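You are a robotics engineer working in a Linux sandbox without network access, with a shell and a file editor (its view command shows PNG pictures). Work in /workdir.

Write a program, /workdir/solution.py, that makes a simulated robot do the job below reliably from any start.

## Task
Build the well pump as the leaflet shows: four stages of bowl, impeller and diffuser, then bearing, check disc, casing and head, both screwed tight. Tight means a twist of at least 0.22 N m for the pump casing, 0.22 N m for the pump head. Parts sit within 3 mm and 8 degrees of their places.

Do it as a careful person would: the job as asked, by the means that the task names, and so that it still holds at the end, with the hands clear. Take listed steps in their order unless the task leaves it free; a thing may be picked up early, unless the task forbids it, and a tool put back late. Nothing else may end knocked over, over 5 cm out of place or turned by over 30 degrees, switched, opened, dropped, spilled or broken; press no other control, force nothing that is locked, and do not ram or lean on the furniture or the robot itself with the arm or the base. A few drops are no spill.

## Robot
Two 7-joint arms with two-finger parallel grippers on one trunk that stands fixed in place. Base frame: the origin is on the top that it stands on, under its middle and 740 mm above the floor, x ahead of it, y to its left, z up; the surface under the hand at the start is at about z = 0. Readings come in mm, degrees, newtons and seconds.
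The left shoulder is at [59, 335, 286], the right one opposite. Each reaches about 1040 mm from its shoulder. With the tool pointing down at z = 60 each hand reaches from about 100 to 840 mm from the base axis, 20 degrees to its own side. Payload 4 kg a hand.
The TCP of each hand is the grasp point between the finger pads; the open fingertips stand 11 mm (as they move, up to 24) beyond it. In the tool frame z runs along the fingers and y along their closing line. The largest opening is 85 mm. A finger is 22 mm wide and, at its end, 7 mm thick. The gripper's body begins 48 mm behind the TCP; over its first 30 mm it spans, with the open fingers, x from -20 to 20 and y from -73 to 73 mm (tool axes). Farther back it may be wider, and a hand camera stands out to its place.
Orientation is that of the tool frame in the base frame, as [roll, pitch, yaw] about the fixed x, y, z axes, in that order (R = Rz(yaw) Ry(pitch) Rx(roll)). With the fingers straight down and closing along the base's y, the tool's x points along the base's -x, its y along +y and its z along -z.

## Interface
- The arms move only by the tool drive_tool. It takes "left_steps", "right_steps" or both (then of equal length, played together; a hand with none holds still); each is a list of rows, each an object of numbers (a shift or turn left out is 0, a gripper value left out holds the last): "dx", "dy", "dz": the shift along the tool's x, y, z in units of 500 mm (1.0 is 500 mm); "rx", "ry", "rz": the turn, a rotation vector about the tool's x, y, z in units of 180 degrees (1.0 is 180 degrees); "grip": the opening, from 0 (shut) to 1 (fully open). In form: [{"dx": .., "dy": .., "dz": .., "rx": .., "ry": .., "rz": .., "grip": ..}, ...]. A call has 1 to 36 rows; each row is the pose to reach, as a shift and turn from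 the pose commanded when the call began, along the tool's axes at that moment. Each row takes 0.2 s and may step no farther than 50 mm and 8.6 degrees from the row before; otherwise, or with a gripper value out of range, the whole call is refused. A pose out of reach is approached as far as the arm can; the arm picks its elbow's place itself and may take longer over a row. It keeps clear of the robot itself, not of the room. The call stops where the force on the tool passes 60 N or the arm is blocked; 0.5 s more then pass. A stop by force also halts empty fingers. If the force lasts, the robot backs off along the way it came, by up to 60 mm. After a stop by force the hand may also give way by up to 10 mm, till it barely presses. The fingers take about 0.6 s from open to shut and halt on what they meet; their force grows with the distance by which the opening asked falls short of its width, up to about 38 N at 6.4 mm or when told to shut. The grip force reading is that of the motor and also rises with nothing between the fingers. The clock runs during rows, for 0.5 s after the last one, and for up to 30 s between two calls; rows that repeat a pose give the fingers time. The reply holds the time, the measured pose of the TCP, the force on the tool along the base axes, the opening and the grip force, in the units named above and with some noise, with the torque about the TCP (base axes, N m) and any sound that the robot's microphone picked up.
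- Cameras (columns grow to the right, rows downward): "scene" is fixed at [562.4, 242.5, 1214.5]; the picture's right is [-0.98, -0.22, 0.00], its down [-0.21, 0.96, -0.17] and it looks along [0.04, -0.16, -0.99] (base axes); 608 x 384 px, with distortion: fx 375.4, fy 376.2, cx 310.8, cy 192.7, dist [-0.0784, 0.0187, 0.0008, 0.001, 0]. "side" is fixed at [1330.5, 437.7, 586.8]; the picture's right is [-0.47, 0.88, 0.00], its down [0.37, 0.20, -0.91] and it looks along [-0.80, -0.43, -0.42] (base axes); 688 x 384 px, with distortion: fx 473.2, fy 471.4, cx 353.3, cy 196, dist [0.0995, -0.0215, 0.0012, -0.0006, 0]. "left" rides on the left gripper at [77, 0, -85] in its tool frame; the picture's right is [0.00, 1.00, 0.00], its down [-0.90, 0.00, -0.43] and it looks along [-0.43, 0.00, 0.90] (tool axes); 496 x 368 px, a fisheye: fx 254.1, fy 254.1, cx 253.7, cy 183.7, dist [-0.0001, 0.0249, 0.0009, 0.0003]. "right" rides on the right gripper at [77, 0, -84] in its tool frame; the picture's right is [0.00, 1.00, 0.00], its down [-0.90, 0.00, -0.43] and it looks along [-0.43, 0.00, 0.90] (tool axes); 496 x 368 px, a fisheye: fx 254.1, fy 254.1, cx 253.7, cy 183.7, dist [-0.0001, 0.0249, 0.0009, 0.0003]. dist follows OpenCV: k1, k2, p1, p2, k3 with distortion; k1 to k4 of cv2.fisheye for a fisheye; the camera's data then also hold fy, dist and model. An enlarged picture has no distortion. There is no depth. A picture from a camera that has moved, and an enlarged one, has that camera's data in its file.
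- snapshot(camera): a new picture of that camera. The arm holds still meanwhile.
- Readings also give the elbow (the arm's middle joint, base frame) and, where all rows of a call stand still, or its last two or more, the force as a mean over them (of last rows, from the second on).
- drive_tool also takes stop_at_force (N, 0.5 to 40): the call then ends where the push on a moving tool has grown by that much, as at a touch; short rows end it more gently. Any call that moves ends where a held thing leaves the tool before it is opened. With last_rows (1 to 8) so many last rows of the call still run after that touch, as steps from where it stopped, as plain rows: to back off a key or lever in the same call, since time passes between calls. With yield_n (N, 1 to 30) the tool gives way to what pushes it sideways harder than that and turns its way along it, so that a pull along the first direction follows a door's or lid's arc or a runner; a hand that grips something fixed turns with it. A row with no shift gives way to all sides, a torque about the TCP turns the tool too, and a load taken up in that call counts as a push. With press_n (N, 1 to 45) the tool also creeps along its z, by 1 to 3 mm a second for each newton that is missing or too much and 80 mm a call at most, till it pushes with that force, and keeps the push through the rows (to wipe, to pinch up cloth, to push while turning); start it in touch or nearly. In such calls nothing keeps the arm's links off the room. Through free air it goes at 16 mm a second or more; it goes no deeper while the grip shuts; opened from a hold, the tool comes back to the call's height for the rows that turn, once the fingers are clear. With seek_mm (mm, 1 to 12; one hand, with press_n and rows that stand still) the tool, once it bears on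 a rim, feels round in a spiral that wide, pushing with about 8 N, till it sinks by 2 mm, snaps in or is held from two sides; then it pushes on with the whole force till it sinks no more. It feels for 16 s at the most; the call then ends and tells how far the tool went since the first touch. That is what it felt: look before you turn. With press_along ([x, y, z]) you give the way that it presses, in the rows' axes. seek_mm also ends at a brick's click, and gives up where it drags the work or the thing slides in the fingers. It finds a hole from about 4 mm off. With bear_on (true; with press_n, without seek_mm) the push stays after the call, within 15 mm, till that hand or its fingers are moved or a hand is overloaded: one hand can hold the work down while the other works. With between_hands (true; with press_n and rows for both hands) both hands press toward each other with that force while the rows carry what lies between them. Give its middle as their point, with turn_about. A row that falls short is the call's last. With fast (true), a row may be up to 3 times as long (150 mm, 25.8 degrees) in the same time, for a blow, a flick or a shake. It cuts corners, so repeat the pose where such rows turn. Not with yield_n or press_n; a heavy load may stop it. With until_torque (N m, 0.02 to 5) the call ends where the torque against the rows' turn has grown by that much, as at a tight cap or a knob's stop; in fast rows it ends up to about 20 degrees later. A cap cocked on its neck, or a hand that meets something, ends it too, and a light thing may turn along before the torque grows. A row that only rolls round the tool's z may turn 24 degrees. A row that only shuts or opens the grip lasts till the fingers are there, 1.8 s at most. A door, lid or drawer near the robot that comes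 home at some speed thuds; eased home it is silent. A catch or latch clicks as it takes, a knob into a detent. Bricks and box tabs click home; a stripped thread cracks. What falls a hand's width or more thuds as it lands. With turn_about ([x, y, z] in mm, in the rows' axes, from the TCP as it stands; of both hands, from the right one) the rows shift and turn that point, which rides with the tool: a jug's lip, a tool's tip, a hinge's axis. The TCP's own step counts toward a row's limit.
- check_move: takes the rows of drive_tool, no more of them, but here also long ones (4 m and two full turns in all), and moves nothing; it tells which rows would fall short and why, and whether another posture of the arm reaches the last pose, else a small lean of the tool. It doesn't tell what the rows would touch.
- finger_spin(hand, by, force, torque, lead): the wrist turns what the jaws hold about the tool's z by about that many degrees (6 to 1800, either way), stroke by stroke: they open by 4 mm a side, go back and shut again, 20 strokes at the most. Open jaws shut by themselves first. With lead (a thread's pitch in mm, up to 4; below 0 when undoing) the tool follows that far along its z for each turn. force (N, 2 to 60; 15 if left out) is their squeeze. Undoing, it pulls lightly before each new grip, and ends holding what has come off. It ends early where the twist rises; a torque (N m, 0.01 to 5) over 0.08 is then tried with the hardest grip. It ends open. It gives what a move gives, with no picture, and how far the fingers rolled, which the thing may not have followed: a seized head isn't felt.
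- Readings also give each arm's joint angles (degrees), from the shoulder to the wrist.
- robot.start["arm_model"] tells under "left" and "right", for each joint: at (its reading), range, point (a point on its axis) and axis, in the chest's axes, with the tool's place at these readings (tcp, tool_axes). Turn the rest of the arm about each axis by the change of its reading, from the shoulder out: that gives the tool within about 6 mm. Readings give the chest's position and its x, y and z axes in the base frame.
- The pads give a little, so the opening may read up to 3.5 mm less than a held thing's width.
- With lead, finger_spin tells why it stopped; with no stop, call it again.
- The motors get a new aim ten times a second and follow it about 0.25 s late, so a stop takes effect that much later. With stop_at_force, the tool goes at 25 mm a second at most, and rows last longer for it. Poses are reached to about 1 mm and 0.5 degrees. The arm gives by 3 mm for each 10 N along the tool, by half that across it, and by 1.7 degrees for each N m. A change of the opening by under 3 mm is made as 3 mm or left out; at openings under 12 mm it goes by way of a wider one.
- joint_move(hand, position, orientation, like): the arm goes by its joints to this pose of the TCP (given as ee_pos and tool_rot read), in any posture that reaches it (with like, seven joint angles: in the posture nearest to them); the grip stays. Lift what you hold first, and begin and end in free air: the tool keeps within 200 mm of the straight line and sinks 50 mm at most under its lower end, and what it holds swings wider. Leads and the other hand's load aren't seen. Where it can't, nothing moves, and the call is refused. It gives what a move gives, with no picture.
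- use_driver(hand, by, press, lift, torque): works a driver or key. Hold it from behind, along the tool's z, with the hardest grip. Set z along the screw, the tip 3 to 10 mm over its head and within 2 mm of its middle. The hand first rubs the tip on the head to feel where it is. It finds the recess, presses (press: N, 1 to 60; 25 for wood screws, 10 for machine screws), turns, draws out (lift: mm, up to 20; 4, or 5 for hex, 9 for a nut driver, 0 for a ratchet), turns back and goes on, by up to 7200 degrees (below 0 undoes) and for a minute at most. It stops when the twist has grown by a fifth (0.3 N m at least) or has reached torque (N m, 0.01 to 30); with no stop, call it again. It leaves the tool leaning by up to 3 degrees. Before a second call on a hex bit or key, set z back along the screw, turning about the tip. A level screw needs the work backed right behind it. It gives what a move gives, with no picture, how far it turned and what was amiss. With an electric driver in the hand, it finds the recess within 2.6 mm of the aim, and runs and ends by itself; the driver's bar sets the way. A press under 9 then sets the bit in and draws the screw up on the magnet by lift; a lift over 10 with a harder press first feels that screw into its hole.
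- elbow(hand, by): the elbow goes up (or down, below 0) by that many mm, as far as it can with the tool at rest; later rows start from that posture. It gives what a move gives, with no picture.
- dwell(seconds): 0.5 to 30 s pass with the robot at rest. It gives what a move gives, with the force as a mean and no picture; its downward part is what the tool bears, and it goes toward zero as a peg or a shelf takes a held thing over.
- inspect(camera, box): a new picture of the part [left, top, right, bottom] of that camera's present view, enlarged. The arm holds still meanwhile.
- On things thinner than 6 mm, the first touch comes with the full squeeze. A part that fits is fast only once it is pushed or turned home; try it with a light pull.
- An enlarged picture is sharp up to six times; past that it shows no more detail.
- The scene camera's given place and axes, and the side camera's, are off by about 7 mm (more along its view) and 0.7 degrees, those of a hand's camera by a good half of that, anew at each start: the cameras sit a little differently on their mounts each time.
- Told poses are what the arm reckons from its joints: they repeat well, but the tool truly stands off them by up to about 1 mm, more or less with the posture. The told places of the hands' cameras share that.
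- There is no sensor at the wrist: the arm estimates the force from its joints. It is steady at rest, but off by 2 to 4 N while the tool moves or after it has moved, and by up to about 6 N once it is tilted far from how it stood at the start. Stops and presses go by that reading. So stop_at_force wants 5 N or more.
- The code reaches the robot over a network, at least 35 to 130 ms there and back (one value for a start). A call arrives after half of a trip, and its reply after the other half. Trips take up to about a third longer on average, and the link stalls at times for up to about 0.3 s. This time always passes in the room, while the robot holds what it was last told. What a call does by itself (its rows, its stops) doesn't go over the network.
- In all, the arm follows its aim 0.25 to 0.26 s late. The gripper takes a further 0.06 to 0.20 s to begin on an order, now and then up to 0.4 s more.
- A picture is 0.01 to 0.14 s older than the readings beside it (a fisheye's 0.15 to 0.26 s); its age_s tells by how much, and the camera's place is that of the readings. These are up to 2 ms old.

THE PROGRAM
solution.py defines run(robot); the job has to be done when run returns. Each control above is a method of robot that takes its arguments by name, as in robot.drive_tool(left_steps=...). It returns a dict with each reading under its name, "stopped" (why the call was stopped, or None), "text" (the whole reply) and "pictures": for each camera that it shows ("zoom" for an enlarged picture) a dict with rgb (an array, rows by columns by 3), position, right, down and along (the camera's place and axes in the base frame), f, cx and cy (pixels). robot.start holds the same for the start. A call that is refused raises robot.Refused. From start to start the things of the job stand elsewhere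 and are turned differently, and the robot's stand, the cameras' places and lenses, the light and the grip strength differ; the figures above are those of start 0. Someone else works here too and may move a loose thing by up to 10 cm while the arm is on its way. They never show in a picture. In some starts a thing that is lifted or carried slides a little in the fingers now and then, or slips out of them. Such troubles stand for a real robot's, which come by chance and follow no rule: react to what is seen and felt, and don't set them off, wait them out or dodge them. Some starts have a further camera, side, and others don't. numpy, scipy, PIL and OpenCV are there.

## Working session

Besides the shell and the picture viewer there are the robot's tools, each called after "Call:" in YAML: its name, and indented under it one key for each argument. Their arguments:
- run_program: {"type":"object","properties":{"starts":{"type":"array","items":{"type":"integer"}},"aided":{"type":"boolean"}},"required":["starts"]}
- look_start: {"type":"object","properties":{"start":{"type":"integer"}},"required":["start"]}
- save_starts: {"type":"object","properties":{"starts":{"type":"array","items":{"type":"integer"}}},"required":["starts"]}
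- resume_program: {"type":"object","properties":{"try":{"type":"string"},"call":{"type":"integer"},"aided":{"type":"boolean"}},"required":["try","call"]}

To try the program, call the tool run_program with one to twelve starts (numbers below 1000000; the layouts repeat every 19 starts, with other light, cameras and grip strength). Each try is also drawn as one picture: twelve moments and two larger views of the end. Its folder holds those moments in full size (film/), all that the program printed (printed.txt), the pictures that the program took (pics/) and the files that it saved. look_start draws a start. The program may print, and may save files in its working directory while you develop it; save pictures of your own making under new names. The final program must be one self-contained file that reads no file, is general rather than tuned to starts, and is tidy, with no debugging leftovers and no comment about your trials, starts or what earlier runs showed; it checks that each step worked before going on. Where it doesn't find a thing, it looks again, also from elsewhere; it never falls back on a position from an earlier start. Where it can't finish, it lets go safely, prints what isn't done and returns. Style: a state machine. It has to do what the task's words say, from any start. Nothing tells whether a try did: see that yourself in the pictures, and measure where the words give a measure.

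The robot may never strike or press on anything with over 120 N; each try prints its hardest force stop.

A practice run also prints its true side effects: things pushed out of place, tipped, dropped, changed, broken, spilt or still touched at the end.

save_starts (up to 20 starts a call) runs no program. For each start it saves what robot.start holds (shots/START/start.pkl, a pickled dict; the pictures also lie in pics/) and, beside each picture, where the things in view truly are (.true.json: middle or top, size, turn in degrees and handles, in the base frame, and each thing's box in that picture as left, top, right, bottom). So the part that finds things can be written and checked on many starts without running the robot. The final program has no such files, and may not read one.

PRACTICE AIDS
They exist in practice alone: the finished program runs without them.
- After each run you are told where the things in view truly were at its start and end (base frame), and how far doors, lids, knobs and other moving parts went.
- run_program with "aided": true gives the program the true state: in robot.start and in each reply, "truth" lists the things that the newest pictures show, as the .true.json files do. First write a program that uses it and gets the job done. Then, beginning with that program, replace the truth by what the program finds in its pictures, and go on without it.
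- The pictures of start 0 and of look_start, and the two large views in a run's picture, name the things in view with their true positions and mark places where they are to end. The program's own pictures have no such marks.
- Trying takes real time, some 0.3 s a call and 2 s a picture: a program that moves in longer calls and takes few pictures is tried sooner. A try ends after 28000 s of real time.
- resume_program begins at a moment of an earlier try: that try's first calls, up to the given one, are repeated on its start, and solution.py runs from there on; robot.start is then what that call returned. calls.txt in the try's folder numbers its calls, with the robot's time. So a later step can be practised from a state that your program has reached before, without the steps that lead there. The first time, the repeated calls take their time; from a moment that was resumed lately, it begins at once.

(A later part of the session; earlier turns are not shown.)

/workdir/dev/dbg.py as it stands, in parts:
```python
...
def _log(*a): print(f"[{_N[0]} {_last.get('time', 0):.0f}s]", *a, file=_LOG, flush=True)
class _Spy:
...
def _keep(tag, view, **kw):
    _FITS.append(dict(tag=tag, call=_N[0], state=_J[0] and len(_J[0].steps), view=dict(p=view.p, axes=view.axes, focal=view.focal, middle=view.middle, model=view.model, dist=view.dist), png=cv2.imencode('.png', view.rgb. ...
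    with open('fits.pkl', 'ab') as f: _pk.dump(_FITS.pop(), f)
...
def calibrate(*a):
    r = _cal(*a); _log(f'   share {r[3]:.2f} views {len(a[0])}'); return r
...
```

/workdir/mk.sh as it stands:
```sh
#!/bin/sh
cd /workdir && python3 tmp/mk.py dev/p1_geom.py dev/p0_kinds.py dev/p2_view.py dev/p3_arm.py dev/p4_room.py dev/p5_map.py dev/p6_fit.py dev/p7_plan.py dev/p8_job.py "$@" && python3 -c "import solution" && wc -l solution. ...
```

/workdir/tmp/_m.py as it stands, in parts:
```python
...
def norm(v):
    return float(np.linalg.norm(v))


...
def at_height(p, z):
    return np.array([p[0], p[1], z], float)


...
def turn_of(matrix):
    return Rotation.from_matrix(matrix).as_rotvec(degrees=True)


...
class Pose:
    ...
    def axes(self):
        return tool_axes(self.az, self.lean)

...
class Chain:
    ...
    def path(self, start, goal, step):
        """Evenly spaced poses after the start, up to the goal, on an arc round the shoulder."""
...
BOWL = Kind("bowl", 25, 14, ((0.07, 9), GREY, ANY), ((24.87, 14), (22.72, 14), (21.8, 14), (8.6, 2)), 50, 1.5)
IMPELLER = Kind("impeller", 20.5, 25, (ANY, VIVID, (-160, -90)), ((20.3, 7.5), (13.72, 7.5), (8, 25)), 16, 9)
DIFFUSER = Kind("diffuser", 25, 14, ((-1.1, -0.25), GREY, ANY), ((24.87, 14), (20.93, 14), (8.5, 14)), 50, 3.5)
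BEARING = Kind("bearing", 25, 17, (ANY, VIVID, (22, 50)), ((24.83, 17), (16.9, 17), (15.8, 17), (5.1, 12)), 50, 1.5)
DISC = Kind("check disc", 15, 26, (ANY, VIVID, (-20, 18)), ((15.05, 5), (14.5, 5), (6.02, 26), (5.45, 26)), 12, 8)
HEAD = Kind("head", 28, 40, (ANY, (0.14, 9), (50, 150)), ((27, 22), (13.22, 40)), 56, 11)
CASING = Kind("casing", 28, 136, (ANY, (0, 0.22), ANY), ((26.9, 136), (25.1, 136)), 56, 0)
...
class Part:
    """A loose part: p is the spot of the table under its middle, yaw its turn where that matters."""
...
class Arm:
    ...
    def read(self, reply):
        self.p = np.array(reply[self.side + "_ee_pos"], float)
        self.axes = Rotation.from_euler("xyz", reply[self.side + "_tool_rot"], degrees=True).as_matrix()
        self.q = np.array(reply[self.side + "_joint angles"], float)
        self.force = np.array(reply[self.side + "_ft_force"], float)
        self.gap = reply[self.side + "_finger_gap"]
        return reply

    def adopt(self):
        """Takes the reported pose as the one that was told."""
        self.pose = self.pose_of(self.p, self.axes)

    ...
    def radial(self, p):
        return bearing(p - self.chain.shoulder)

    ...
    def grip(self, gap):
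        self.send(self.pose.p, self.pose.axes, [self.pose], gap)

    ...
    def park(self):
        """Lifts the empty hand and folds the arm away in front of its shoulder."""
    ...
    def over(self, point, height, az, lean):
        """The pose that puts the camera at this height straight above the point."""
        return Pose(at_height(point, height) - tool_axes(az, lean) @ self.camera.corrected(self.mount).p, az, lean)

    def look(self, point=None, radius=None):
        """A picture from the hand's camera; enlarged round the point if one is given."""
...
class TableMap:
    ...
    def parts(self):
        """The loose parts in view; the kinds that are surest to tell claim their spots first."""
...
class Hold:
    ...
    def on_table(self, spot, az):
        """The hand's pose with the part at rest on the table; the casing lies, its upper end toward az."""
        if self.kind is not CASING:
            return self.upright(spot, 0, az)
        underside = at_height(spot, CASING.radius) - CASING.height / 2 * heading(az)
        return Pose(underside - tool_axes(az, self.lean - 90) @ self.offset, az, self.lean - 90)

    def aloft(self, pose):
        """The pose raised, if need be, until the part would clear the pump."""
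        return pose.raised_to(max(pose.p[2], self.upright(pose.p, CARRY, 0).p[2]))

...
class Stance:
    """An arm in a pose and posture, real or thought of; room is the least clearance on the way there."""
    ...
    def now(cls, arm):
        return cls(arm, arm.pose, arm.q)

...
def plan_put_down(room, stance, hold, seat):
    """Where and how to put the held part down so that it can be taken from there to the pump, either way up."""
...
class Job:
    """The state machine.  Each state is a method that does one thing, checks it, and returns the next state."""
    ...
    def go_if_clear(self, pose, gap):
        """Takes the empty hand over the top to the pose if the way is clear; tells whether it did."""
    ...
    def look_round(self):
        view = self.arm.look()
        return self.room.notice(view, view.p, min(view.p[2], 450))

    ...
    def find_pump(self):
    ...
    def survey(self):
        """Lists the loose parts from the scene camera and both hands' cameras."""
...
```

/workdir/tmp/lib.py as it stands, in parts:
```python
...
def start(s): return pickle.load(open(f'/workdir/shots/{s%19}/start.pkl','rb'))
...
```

View /workdir/tmp/a.png

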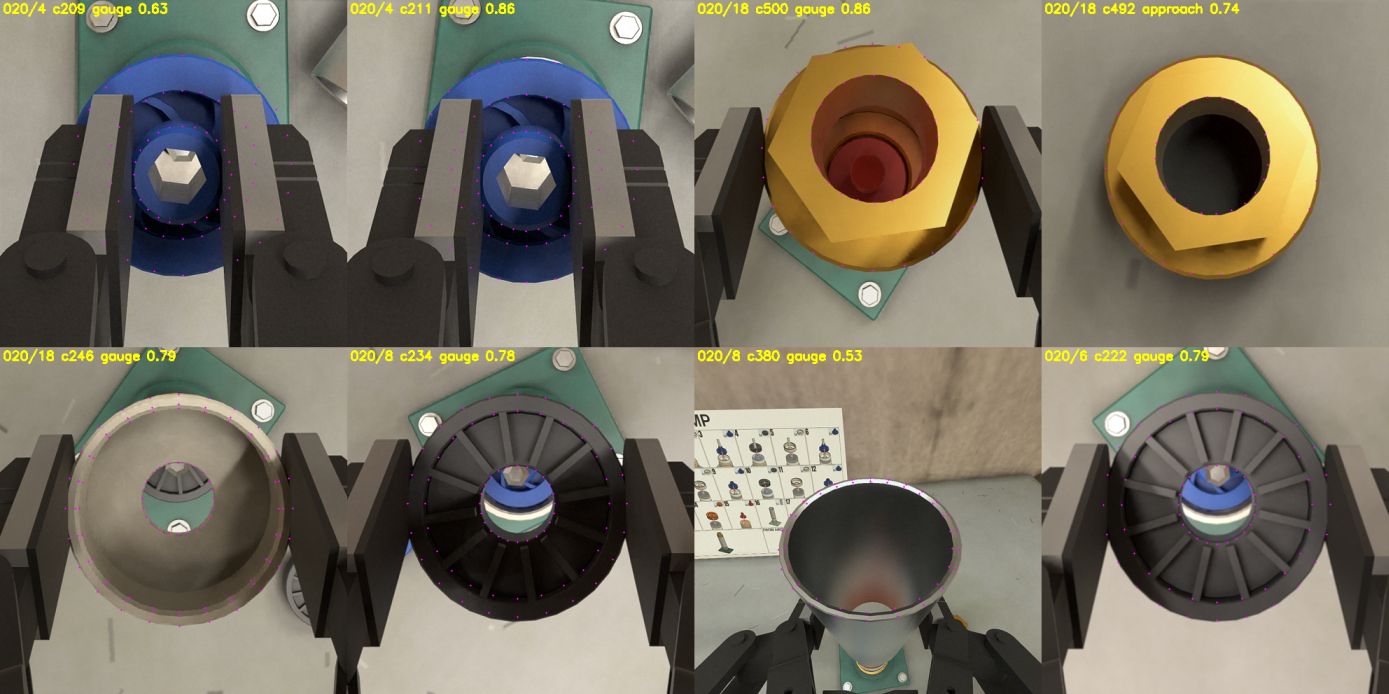

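```bash
cd /workdir && ./lg 020_start9 170 | grep -A9 '!!' | grep "fit lying"; cat > dev/e11.py <<'EOF'
def run(robot):
    _J[0] = j = Job(_Spy(robot)); robot = j.robot; rng = np.random.default_rng(int(abs(robot.start['left_ee_pos'][0]) * 10))
    j.find_pump(); j.calibrate(); j.survey()
    def things():
        return robot.snapshot(camera='scene')['truth']
    K = [BOWL, IMPELLER, DIFFUSER, DISC, HEAD, BEARING, CASING]
    for n in range(30):
        kind = [BOWL, IMPELLER, DIFFUSER, DISC, HEAD, BEARING, BOWL, DIFFUSER, IMPELLER, CASING][n % 10]
        if not any(p.kind is kind for p in j.room.parts): continue
        j.steps = [(kind, 100)]; j.misses = 0; st = j.choose
        try:
            while st.__name__ not in ('carry', 'search'): st = st()
            if st.__name__ == 'search': continue
            arm = j.arm; h = j.hold
            _, part = plan_put_down(j.room, Stance.now(arm), h, 100)
            goal = h.aloft(h.on_table(part.p, part.yaw))
            if kind is CASING: goal = replace(goal, lean=goal.lean + rng.uniform(0, 80))
            poses = arm.chain.path(arm.pose, goal, 45)[:34]; k = max(len(poses) - 3, 0)
            rows = []
            for i, pose in enumerate(poses + [goal]):
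                nb = [*(arm.pose.axes.T @ (pose.p - arm.pose.p) / 500), *(turn_of(arm.pose.axes.T @ pose.axes) / 180)]
                rows.append(dict(zip(("dx", "dy", "dz", "rx", "ry", "rz"), map(float, nb)), grip=1.0 if i >= k else 0.0))
            arm.read(robot.drive_tool(**{arm.side + '_steps': rows})); arm.adopt(); j.hold = None
            robot.dwell(seconds=3); at = arm.p.copy()
            known = [p.p for p in j.room.parts if p.kind is kind] + _odd
            j.go_if_clear(arm.over(at, 420, arm.radial(at), 30), 85); v = arm.look(); T = list(_last['truth']) + things()
            c = [t for t in T if kind.name in t['name'] and all(norm((np.array(t['centre']) - q)[:2]) > 25 for q in known)]
            if not c: _log('DROP', kind.name, 'lost'); continue
            t = min(c, key=lambda t: norm((np.array(t['centre']) - at)[:2])); p = np.array(t['centre'])
            _log('DROP', kind.name, t['centre'], t['yaw'], t['tilt'], 'dist', round(norm((p - at)[:2])))
            j.look_round()
            if j.go_if_clear(arm.over(p, 240, arm.radial(p), 30), 85):
                j.look_round(); v = arm.look(p, 50 if kind is not CASING else 100); _keep('drop', v, kind=kind.name, t=t)
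            j.room.parts = [q for q in j.room.parts if norm((q.p - p)[:2]) > 30]
            if t['tilt'] < 5 or kind is CASING and abs(t['tilt'] - 90) < 5: j.room.parts.append(Part(kind, at_height(p, 0), t['yaw'], 0.5))
            else: _odd.append(p); j.room.parts.append(Part(replace(HEAD, name='odd', height=40), at_height(p, 0), 0, 0.5))
        except Exception as e:
            _log('EXC', repr(e)[:100]); j.hold = None
            try: j.arm.adopt(); j.arm.grip(85); j.arm.park()
            except Exception: pass
    for a in j.arms: a.park()
    j.survey()
_odd = []
EOF
./mk.sh dev/dbg.py dev/e11.py
```

```text
[390 584s] fit lying [ 566.6 -170.4 0. ] 42.0 -> [ 573.5 -180. 0. ] 34.7 share 0.90 [([572.0, -181.0, 28.0], -55.0, 90)]
1419 solution.py
```

Call:
run_program:
  starts: [10,11,12,13]
  aided: true

```text
start 10: the program ran to its end; ended at 814 s after 517 calls; force stops 0; side effects: none; picture: runs/021_start10/film.png
truly, at the start (base frame, mm): pump bowl middle [406.0, 292.0, 7.0], turned 124.0 degrees; pump impeller middle [292.0, 151.0, 12.0], turned -126.0 degrees; pump diffuser middle [183.0, 132.0, 7.0], turned 162.0 degrees; pump bowl middle [494.0, 175.0, 7.0], turned -99.0 degrees; pump impeller middle [196.0, -365.0, 12.0], turned 131.0 degrees; pump diffuser middle [231.0, -86.0, 7.0], turned 78.0 degrees; pump bowl middle [475.0, -8.0, 7.0], turned 93.0 degrees; pump impeller middle [338.0, -122.0, 12.0], turned -100.0 degrees; pump diffuser middle [183.0, 264.0, 7.0], turned -111.0 degrees; pump bowl middle [316.0, 267.0, 7.0], turned -90.0 degrees; pump impeller middle [496.0, -177.0, 12.0], turned -154.0 degrees; pump diffuser middle [447.0, 98.0, 7.0], turned -69.0 degrees; top bearing middle [590.0, -185.0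, 9.0], turned -142.0 degrees; check disc middle [308.0, -313.0, 13.0], turned 19.0 degrees; pump casing middle [412.0, -334.0, 28.0], turned -50.0 degrees; pump head middle [373.0, -462.0, 20.0], turned 33.0 degrees
truly, at the end (base frame, mm): pump bowl middle [406.0, 292.0, 7.0], turned 124.0 degrees; pump impeller middle [392.0, 97.0, 12.0], turned -58.0 degrees; pump diffuser middle [193.0, 174.0, 7.0], turned -69.0 degrees; pump bowl middle [171.0, 96.0, 7.0], turned -149.0 degrees; pump impeller middle [196.0, -365.0, 12.0], turned 131.0 degrees; pump diffuser middle [148.0, -58.0, 7.0], turned -138.0 degrees; pump bowl middle [319.0, 89.0, 15.0], turned 127.0 degrees; pump impeller middle [264.0, -166.0, 12.0], turned 34.0 degrees; pump diffuser middle [183.0, 264.0, 7.0], turned -111.0 degrees; pump bowl middle [316.0, 267.0, 7.0], turned -90.0 degrees; pump impeller middle [506.0, -95.0, 29.0], turned 169.0 degrees; pump diffuser middle [287.0, 106.0, 7.0], turned 1.0 degrees; top bearing middle [510.0, -97.0, 9.0], turned -114.0 degrees; check disc middle [610.0, -172.0, 11.0], turned -129.0 degrees; pump casing middle [142.0, -558.0, 28.0], turned 40.0 degrees; pump head middle [429.0, 134.0, 26.0], turned 13.0 degrees

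start 11: the program ran to its end; ended at 864 s after 567 calls; force stops 0; side effects: wp head was dropped, not set down; wp casing was dropped, not set down; picture: runs/021_start11/film.png
truly, at the start (base frame, mm): pump bowl middle [185.0, -96.0, 7.0], turned 10.0 degrees; pump impeller middle [362.0, -123.0, 12.0], turned -172.0 degrees; pump diffuser middle [75.0, 199.0, 7.0], turned 13.0 degrees; pump bowl middle [170.0, 73.0, 7.0], turned -24.0 degrees; pump impeller middle [395.0, -428.0, 12.0], turned 22.0 degrees; pump diffuser middle [293.0, 251.0, 7.0], turned 169.0 degrees; pump bowl middle [375.0, 30.0, 7.0], turned 110.0 degrees; pump impeller middle [278.0, -161.0, 12.0], turned -159.0 degrees; pump diffuser middle [415.0, 188.0, 7.0], turned 11.0 degrees; pump bowl middle [336.0, 154.0, 7.0], turned -160.0 degrees; pump impeller middle [110.0, -100.0, 12.0], turned -108.0 degrees; pump diffuser middle [466.0, 295.0, 7.0], turned -6.0 degrees; top bearing middle [220.0, -396.0, 9.0], turned -30.0 degrees; check disc middle [387.0, -55.0, 13.0], turned -53.0 degrees; pump casing middle [505.0, -320.0, 28.0], turned 30.0 degrees; pump head middle [451.0, -186.0, 20.0], turned 115.0 degrees
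truly, at the end (base frame, mm):

start 12: the program ran to its end; ended at 886 s after 538 calls; force stops 0; side effects: wp casing was dropped, not set down; wp head was dropped, not set down; picture: runs/021_start12/film.png
truly, at the start (base frame, mm): pump bowl middle [265.0, 385.0, 7.0], turned 154.0 degrees; pump impeller middle [293.0, -142.0, 12.0], turned 177.0 degrees; pump diffuser middle [512.0, 274.0, 7.0], turned 30.0 degrees; pump bowl middle [462.0, 382.0, 7.0], turned 157.0 degrees; pump impeller middle [284.0, -52.0, 12.0], turned -28.0 degrees; pump diffuser middle [226.0, 241.0, 7.0], turned -19.0 degrees; pump bowl middle [469.0, 162.0, 7.0], turned -152.0 degrees; pump impeller middle [333.0, -314.0, 12.0], turned 141.0 degrees; pump diffuser middle [540.0, 18.0, 7.0], turned 49.0 degrees; pump bowl middle [318.0, 200.0, 7.0], turned 33.0 degrees; pump impeller middle [236.0, 58.0, 12.0], turned -116.0 degrees; pump diffuser middle [416.0, 279.0, 7.0], turned -113.0 degrees; top bearing middle [155.0, -275.0, 9.0], turned -158.0 degrees; check disc middle [507.0, -72.0, 13.0], turned 89.0 degrees; pump casing middle [452.0, 37.0, 28.0], turned 77.0 degrees; pump head middle [434.0, -166.0, 20.0], turned 56.0 degrees
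truly, at the end (base frame, mm):

start 13: the program ran to its end; ended at 878 s after 563 calls; force stops 0; side effects: none; picture: runs/021_start13/film.png
truly, at the start (base frame, mm): pump bowl middle [243.0, 355.0, 7.0], turned 73.0 degrees; pump impeller middle [224.0, 51.0, 12.0], turned 4.0 degrees; pump diffuser middle [299.0, 91.0, 7.0], turned 81.0 degrees; pump bowl middle [390.0, 99.0, 7.0], turned -137.0 degrees; pump impeller middle [218.0, -113.0, 12.0], turned -28.0 degrees; pump diffuser middle [509.0, 39.0, 7.0], turned -15.0 degrees; pump bowl middle [265.0, 208.0, 7.0], turned -118.0 degrees; pump impeller middle [376.0, -402.0, 12.0], turned -134.0 degrees; pump diffuser middle [369.0, 251.0, 7.0], turned -46.0 degrees; pump bowl middle [491.0, -41.0, 7.0], turned -79.0 degrees; pump impeller middle [236.0, -335.0, 12.0], turned 102.0 degrees; pump diffuser middle [480.0, 155.0, 7.0], turned -13.0 degrees; top bearing middle [459.0, -434.0, 9.0], turned 22.0 degrees; check disc middle [291.0, -148.0, 13.0], turned -39.0 degrees; pump casing middle [599.0, -231.0, 28.0], turned -112.0 degrees; pump head middle [434.0, -154.0, 20.0], turned -120.0 degrees
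truly, at the end (base frame, mm): pump bowl middle [243.0, 355.0, 7.0], turned 73.0 degrees; pump impeller middle [268.0, 287.0, 13.0], turned 19.0 degrees; pump diffuser middle [274.0, 42.0, 7.0], turned 81.0 degrees; pump bowl middle [132.0, 48.0, 25.0], turned -43.0 degrees; pump impeller middle [218.0, -113.0, 12.0], turned -28.0 degrees; pump diffuser middle [516.0, -16.0, 7.0], turned 130.0 degrees; pump bowl middle [264.0, 211.0, 7.0], turned -120.0 degrees; pump impeller middle [330.0, 234.0, 13.0], turned 28.0 degrees; pump diffuser middle [371.0, 253.0, 7.0], turned -47.0 degrees; pump bowl middle [399.0, -210.0, 7.0], turned -47.0 degrees; pump impeller middle [313.0, 67.0, 12.0], turned -152.0 degrees; pump diffuser middle [420.0, 162.0, 7.0], turned 141.0 degrees; top bearing middle [250.0, 159.0, 9.0], turned 111.0 degrees; check disc middle [398.0, 47.0, 13.0], turned -20.0 degrees; pump casing middle [540.0, -162.0, 28.0], turned -175.0 degrees; pump head middle [461.0, -29.0, 26.0], turned 55.0 degrees
```

```bash
cd /workdir && ls dev tmp runs && cat mk.sh && wc -l dev/*.py
```

```text
dev:
base.py
d1.py
d2.py
dbg.py
e1.py
e10.py
e11.py
e2.py
e3.py
e4.py
e5.py
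e6.py
e7.py
e8.py
e9.py
p0_kinds.py
p1_geom.py
p2_view.py
p3_arm.py
p4_room.py
p5_map.py
p6_fit.py
p7_plan.py
p8_job.py

runs:
002_start0
003_start0
004_start0
005_start0
006_start0
007_start0
008_start0
009_start0
010_start0
011_start0
012_start0
013_start0
014_start0
015_start0
016_start0
017_start0
017_start1
017_start2
017_start3
017_start4
017_start5
017_start6
017_start7
017_start8
017_start9
018_start10
018_start11
018_start12
018_start13
018_start14
018_start15
018_start16
018_start17
018_start18
019_start0
019_start1
019_start2
019_start3
020_start17
020_start18
020_start4
020_start5
020_start6
020_start7
020_start8
020_start9
021_start10
021_start11
021_start12
021_start13

tmp:
_m.py
a.png
b.png
ba.py
cat.py
det.pkl
ed.py
lib.py
m0.png
m9.png
mL.npy
maps.py
meas.py
mk.py
mont.py
o1.txt
o2.txt
t1.py
t10.py
t11.py
t12.py
t13.py
t14.py
t15.py
t16.py
t17.py
t18.py
t19.py
t2.py
t20.py
t21.py
t22.py
t3.py
t4.py
t5.py
t6.py
t7.py
t8.py
t9.py
tab.py
v1.py
v2.py
v3.py
v4.py
v5.py
v6.py
v7.py
v8.py
v9.py
#!/bin/sh
cd /workdir && python3 tmp/mk.py dev/p1_geom.py dev/p0_kinds.py dev/p2_view.py dev/p3_arm.py dev/p4_room.py dev/p5_map.py dev/p6_fit.py dev/p7_plan.py dev/p8_job.py "$@" && python3 -c "import solution" && wc -l solution.py
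   157 dev/base.py
    15 dev/d1.py
    21 dev/d2.py
    67 dev/dbg.py
    20 dev/e1.py
    79 dev/e10.py
    43 dev/e11.py
    28 dev/e2.py
    28 dev/e3.py
    26 dev/e4.py
    51 dev/e5.py
    47 dev/e6.py
    58 dev/e7.py
    60 dev/e8.py
    61 dev/e9.py
    41 dev/p0_kinds.py
   147 dev/p1_geom.py
    53 dev/p2_view.py
   123 dev/p3_arm.py
    37 dev/p4_room.py
   142 dev/p5_map.py
   147 dev/p6_fit.py
   245 dev/p7_plan.py
   356 dev/p8_job.py
  2052 total
```

```bash
cd /workdir && cat dev/p1_geom.py dev/p0_kinds.py dev/p2_view.py dev/p3_arm.py
```

```text
"""Builds the well pump: four stages, bearing, check disc, casing and head.

The hands work leaning, with their cameras on the upper side.  The shaft then
passes beside the palm, so each part is carried right down to its seat, and the
camera looks straight down on what is held.  Lengths are in mm, angles in degrees.
"""
from dataclasses import dataclass, replace
from itertools import product

import cv2
import numpy as np
from scipy.ndimage import gaussian_filter1d
from scipy.optimize import least_squares
from scipy.spatial.transform import Rotation

UP = np.array([0.0, 0.0, 1.0])


# ---------------------------------------------------------------- geometry

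def norm(v):
    return float(np.linalg.norm(v))


def wrap(angle, period=360.0):
    return (angle + period / 2) % period - period / 2


def heading(angle):
    """The level unit vector(s) at these bearings."""
    a = np.radians(angle)
    return np.stack([np.cos(a), np.sin(a), np.zeros_like(a)], -1)


def bearing(v):
    return float(np.degrees(np.arctan2(v[1], v[0])))


def at_height(p, z):
    return np.array([p[0], p[1], z], float)


def turn(vector):
    """The rotation matrix of a rotation vector."""
    return Rotation.from_rotvec(vector, degrees=True).as_matrix()


def turn_of(matrix):
    return Rotation.from_matrix(matrix).as_rotvec(degrees=True)


def tool_axes(az, lean):
    """Tool axes with the fingers leaning toward bearing az and the camera on that side."""
    forward, side = heading(az), heading(az - 90.0)
    c, s = np.cos(np.radians(lean)), np.sin(np.radians(lean))
    return np.column_stack([c * forward + s * UP, side, s * forward - c * UP])


@dataclass(frozen=True)
class Pose:
    """A place of the TCP; az is not wrapped, so it also tells which way the wrist is wound."""
    p: np.ndarray
    az: float
    lean: float

    @property
    def axes(self):
        return tool_axes(self.az, self.lean)

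    def shifted(self, by):
        return replace(self, p=self.p + by)

    def raised_to(self, z):
        return replace(self, p=at_height(self.p, z))


def finger_tip(gap):
    """How far the fingertips stand beyond the TCP at this opening."""
    return np.sqrt(57.0 ** 2 - (gap / 2 - 5.5) ** 2) - 32.3


class Chain:
    """The kinematics of one arm."""

    def __init__(self, start, side):
        model = start["arm_model"][side]
        chest, origin = np.array(start["chest axes"], float).T, np.array(start["chest position"], float)
        self.zero, self.range = np.array(model["at"]), np.array(model["range"])
        self.points = np.array(model["point"]) @ chest.T + origin
        self.axes = np.array(model["axis"]) @ chest.T
        self.axes /= np.linalg.norm(self.axes, axis=1, keepdims=True)
        self.skew = np.cross(np.eye(3)[None], self.axes[:, None])
        self.skew2 = self.skew @ self.skew
        self.tcp, self.tool = chest @ model["tcp"] + origin, chest @ np.array(model["tool_axes"]).T
        self.shoulder = at_height(self.points[0], self.points[1, 2])

    def forward(self, q):
        """The TCP, the tool's axes, and a point on each joint with that joint's axis."""
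        a = np.radians(q - self.zero)[:, None, None]
        turns = np.eye(3) + np.sin(a) * self.skew + (1 - np.cos(a)) * self.skew2
        r, t = np.eye(3), np.zeros(3)
        points, axes = np.empty((7, 3)), np.empty((7, 3))
        for i in range(7):
            points[i], axes[i] = r @ self.points[i] + t, r @ self.axes[i]
            r = r @ turns[i]
            t = points[i] - r @ self.points[i]
        return r @ self.tcp + t, r @ self.tool, points, axes

    def path(self, start, goal, step):
        """Evenly spaced poses after the start, up to the goal, on an arc round the shoulder."""
        ends = np.array([(norm((pose.p - self.shoulder)[:2]), bearing(pose.p - self.shoulder),
                          pose.p[2], pose.az, pose.lean) for pose in (start, goal)])
        out, swing, up, az, lean = ends[1] - ends[0]
        length = norm([out, np.radians(swing) * ends[:, 0].max(), up])
        count = int(max(1, np.ceil(length / step), np.ceil(np.hypot(az, lean) / 8)))
        return [Pose(at_height(self.shoulder + radius * heading(angle), z), az, lean)
                for radius, angle, z, az, lean in np.linspace(*ends, count + 1)[1:]]

    def follow(self, q, pose):
        """The joints after a short step to the pose, with the least joint motion; None if it fails."""
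        goal = pose.axes
        for _ in range(5):
            tcp, tool, points, axes = self.forward(q)
            error = np.concatenate([(pose.p - tcp) / 300, np.cross(tool.T, goal.T).sum(0) / 2])
            if norm(error) < 0.006:
                return q
            jacobian = np.vstack([np.cross(axes, tcp - points).T / 300, axes.T])
            q = q + np.degrees(jacobian.T @ np.linalg.solve(jacobian @ jacobian.T + 1e-4 * np.eye(6), error))
        return None

    def slack(self, q):
        """The least distance of a joint from its end; an elbow near straight counts as at its end."""
        return min((q - self.range[:, 0]).min(), (self.range[:, 1] - q).min(), q[3] - 12.0)

    def body(self, q, gap):
        """Balls [x, y, z, radius] that cover the pads (first six), the hand, the wrist and the links."""
        tcp, tool, points, _ = self.forward(q)
        tip, y = finger_tip(gap), gap / 2
        half = [(6, y + 3.5, tip - 5, 6), (-6, y + 3.5, tip - 5, 6), (0, y + 6, tip - 22, 11),
                (0, y + 14, tip - 45, 16), (0, y / 2 + 32, -46, 17), (0, 52, -68, 22), (0, 18, -70, 23),
                (45, 22, -155, 32)]
        hand = np.array([(x, s * y, z, r) for x, y, z, r in half for s in (1, -1)]
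                        + [(82, 0, -96, 22), (0, 0, -112, 42), (0, 0, -155, 46), (0, 0, -205, 46),
                           (0, 0, -255, 48), (0, 0, -309, 55)])
        hand[:, :3] = hand[:, :3] @ tool.T + tcp
        links = np.vstack([np.linspace(points[5], points[3], 6)[1:], np.linspace(points[3], self.shoulder, 7)[1:]])
        return np.vstack([hand, np.column_stack([links, [50, 50, 50, 55, 68, 55, 52, 52, 52, 55, 65]])])
# ---------------------------------------------------------------- the parts

@dataclass(frozen=True)
class Kind:
    """A kind of part.  Heights count from its underside as it goes into the pump."""
    name: str
    radius: float
    height: float
    tone: tuple      # ranges of its lightness, chroma and hue against the table
    circles: tuple   # (radius, height) of the edges that show from above
    width: float     # between the fingers
    hold: float      # the lowest height that the fingers reach


ANY, GREY, VIVID = (-999, 999), (0, 0.13), (0.3, 9)
BOWL = Kind("bowl", 25, 14, ((0.07, 9), GREY, ANY), ((24.87, 14), (22.72, 14), (21.8, 14), (8.6, 2)), 50, 1.5)
IMPELLER = Kind("impeller", 20.5, 25, (ANY, VIVID, (-160, -90)), ((20.3, 7.5), (13.72, 7.5), (8, 25)), 16, 9)
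DIFFUSER = Kind("diffuser", 25, 14, ((-1.1, -0.25), GREY, ANY), ((24.87, 14), (20.93, 14), (8.5, 14)), 50, 3.5)
BEARING = Kind("bearing", 25, 17, (ANY, VIVID, (22, 50)), ((24.83, 17), (16.9, 17), (15.8, 17), (5.1, 12)), 50, 1.5)
DISC = Kind("check disc", 15, 26, (ANY, VIVID, (-20, 18)), ((15.05, 5), (14.5, 5), (6.02, 26), (5.45, 26)), 12, 8)
HEAD = Kind("head", 28, 40, (ANY, (0.14, 9), (50, 150)), ((27, 22), (13.22, 40)), 56, 11)
CASING = Kind("casing", 28, 136, (ANY, (0, 0.22), ANY), ((26.9, 136), (25.1, 136)), 56, 0)


@dataclass(eq=False)
class Part:
    """A loose part: p is the spot of the table under its middle, yaw its turn where that matters."""
    kind: Kind
    p: np.ndarray
    yaw: float = 0.0
    score: float = 0.0

    @property
    def cylinder(self):
        if self.kind is CASING:
            return np.concatenate([at_height(self.p, 28), heading(self.yaw), [28, 68]])
        return upright(self.p, self.kind.radius, self.kind.height)

    def distance(self, spot):
        """How far a spot of the table is from the part's outline."""
        return cylinder_distance(at_height(spot, self.cylinder[2])[None], self.cylinder[None])[0]
# ---------------------------------------------------------------- pictures

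@dataclass(frozen=True)
class View:
    """A picture with the place, the axes (right, down, along) and the lens of its camera."""
    rgb: np.ndarray
    p: np.ndarray
    axes: np.ndarray
    focal: np.ndarray
    middle: np.ndarray
    model: str
    dist: list

    @classmethod
    def of(cls, picture):
        u, _, vt = np.linalg.svd(np.array([picture[k] for k in ("right", "down", "along")], float))
        return cls(np.asarray(picture["rgb"], np.float32), np.array(picture["position"], float), u @ vt,
                   np.array([picture["f"], picture.get("fy", picture["f"])]),
                   np.array([picture["cx"], picture["cy"]]), picture.get("model"), picture.get("dist"))

    @property
    def size(self):
        return np.array(self.rgb.shape[1::-1])

    def corrected(self, mount):
        """The view from where the camera really sits; mount is its shift and turn in its own axes."""
        return replace(self, p=self.p + self.axes.T @ mount[:3], axes=turn(mount[3:]) @ self.axes)

    def project(self, points):
        v = (points - self.p) @ self.axes.T
        if self.model == "fisheye":
            r = np.maximum(np.hypot(v[..., 0], v[..., 1]), 1e-9)
            t = np.arctan2(r, v[..., 2])
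            xy = v[..., :2] * (t / r * np.polyval([*self.dist[3::-1], 1.0], t * t))[..., None]
        else:
            xy = v[..., :2] / np.maximum(v[..., 2:], 1e-3)
            if self.model:
                k1, k2, _, _, k3 = self.dist
                xy = xy * np.polyval([k3, k2, k1, 1.0], np.minimum((xy * xy).sum(-1, keepdims=True), 2.0))
        return xy * self.focal + self.middle

    def sample(self, points):
        """The colours at a grid of points, and which of the points the picture shows."""
        pixels = self.project(points).astype(np.float32)
        shown = ((pixels >= 1) & (pixels <= self.size - 2)).all(-1)
        return cv2.remap(self.rgb, np.clip(pixels, -9, 9999), None, cv2.INTER_LINEAR), shown

    def box_round(self, point, radius):
        """The square of the picture that holds a ball round the point."""
        half = min(max(radius / norm(point - self.p) * self.focal[0], 31), self.size[1] / 2 - 1)
        middle = np.clip(self.project(point), half, self.size - 1 - half)
        return [int(v) for v in (*(middle - half), *(middle + half))]

# ---------------------------------------------------------------- the arms

PARKED = np.array([0.0, -30.0, 0.0, 122.0, 0.0, 63.0, 0.0])


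class Trouble(Exception):
    """A step did not go as intended; the job takes stock and goes on."""


class Arm:
    """One arm with its camera.  pose is what it was told; p, axes and q are what it reports."""

    def __init__(self, robot, side):
        self.robot, self.side, self.chain = robot, side, Chain(robot.start, side)
        self.read(robot.start)
        self.adopt()
        camera = View.of(robot.start["pictures"][side])
        self.camera = replace(camera, p=self.axes.T @ (camera.p - self.p), axes=camera.axes @ self.axes)
        self.mount = np.zeros(6)
        self.pump = self.shaft_yaw = None

    def read(self, reply):
        self.p = np.array(reply[self.side + "_ee_pos"], float)
        self.axes = Rotation.from_euler("xyz", reply[self.side + "_tool_rot"], degrees=True).as_matrix()
        self.q = np.array(reply[self.side + "_joint angles"], float)
        self.force = np.array(reply[self.side + "_ft_force"], float)
        self.gap = reply[self.side + "_finger_gap"]
        return reply

    def adopt(self):
        """Takes the reported pose as the one that was told."""
        self.pose = self.pose_of(self.p, self.axes)

    def pose_of(self, p, axes):
        radial = self.radial(p)
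        return Pose(p, radial + wrap(bearing(axes[:, 1]) + 90 - radial),
                    float(np.degrees(np.arctan2(axes[2, 0], -axes[2, 2]))))

    def radial(self, p):
        return bearing(p - self.chain.shoulder)

    def send(self, origin, axes, poses, gap=None, **options):
        """One call of rows that lead from the given frame to the poses."""
        rows = []
        for pose in poses:
            numbers = [*(axes.T @ (pose.p - origin) / 500), *(turn_of(axes.T @ pose.axes) / 180)]
            row = dict(zip(("dx", "dy", "dz", "rx", "ry", "rz"), map(float, numbers)))
            rows.append(row if gap is None else dict(row, grip=float(min(gap / 85, 1))))
        return self.read(self.robot.drive_tool(**{self.side + "_steps": rows}, **options))["stopped"]

    def move(self, *goals, step=45.0, gap=None, rest=1):
        """Goes through the goals with a short rest at each."""
        poses, last = [], self.pose
        for goal in goals:
            if norm(goal.p - last.p) + abs(goal.az - last.az) + abs(goal.lean - last.lean) > 0.01:
                poses += self.chain.path(last, goal, step) + [goal]
            last = goal
        poses += [last] * (rest - 1)
        for first in range(0, len(poses), 36):
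            rows = poses[first:first + 36]
            stopped = self.send(self.pose.p, self.pose.axes, rows, gap)
            self.pose = rows[-1]
            if stopped or norm(self.p - self.pose.p) > 15 or norm(turn_of(self.axes.T @ self.pose.axes)) > 4:
                self.adopt()
                raise Trouble(stopped or f"the {self.side} hand fell short")

    def settle(self, tolerance=0.4):
        """Trims away what is left between the reported pose and the one that was told."""
        for _ in range(3):
            shift, swing = self.pose.p - self.p, turn_of(self.pose.axes @ self.axes.T)
            if norm(shift) < tolerance and norm(swing) < tolerance:
                return
            self.send(self.pose.p - 0.7 * shift, turn(-0.7 * swing) @ self.pose.axes, [self.pose])

    def feel(self, shift, force, step):
        """Goes by the shift until the push has grown by the force; tells whether it met something."""
        start, goal = self.pose, self.pose.shifted(shift)
        poses = self.chain.path(start, goal, step)
        for first in range(0, len(poses), 36):
            rows = poses[first:first + 36]
            stopped = self.send(self.pose.p, self.pose.axes, rows, stop_at_force=force)
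            if stopped and "as was asked" not in stopped:
                self.adopt()
                raise Trouble(stopped)
            if stopped:
                self.pose = start.shifted(shift * ((self.p - start.p) @ shift) / (shift @ shift))
                return True
            self.pose = rows[-1]
        return False

    def grip(self, gap):
        self.send(self.pose.p, self.pose.axes, [self.pose], gap)

    @property
    def is_parked(self):
        return np.abs(self.q - PARKED).max() < 20

    def park(self):
        """Lifts the empty hand and folds the arm away in front of its shoulder."""
        if self.is_parked:
            return
        if self.p[2] < 320:
            self.move(self.pose.raised_to(330))
        tcp, tool, _, _ = self.chain.forward(PARKED)
        angles = Rotation.from_matrix(tool).as_euler("xyz", degrees=True)
        self.read(self.robot.joint_move(hand=self.side, position=tcp.tolist(), orientation=angles.tolist(),
                                        like=PARKED.tolist()))
        self.adopt()

    def over(self, point, height, az, lean):
        """The pose that puts the camera at this height straight above the point."""
        return Pose(at_height(point, height) - tool_axes(az, lean) @ self.camera.corrected(self.mount).p, az, lean)

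    def look(self, point=None, radius=None):
        """A picture from the hand's camera; enlarged round the point if one is given."""
        if point is None:
            picture = self.robot.snapshot(camera=self.side)["pictures"][self.side]
        else:
            now = replace(self.camera, p=self.p + self.axes @ self.camera.p, axes=self.camera.axes @ self.axes.T)
            box = now.corrected(self.mount).box_round(point, radius)
            picture = self.robot.inspect(camera=self.side, box=box)["pictures"]["zoom"]
        return View.of(picture).corrected(self.mount)
```

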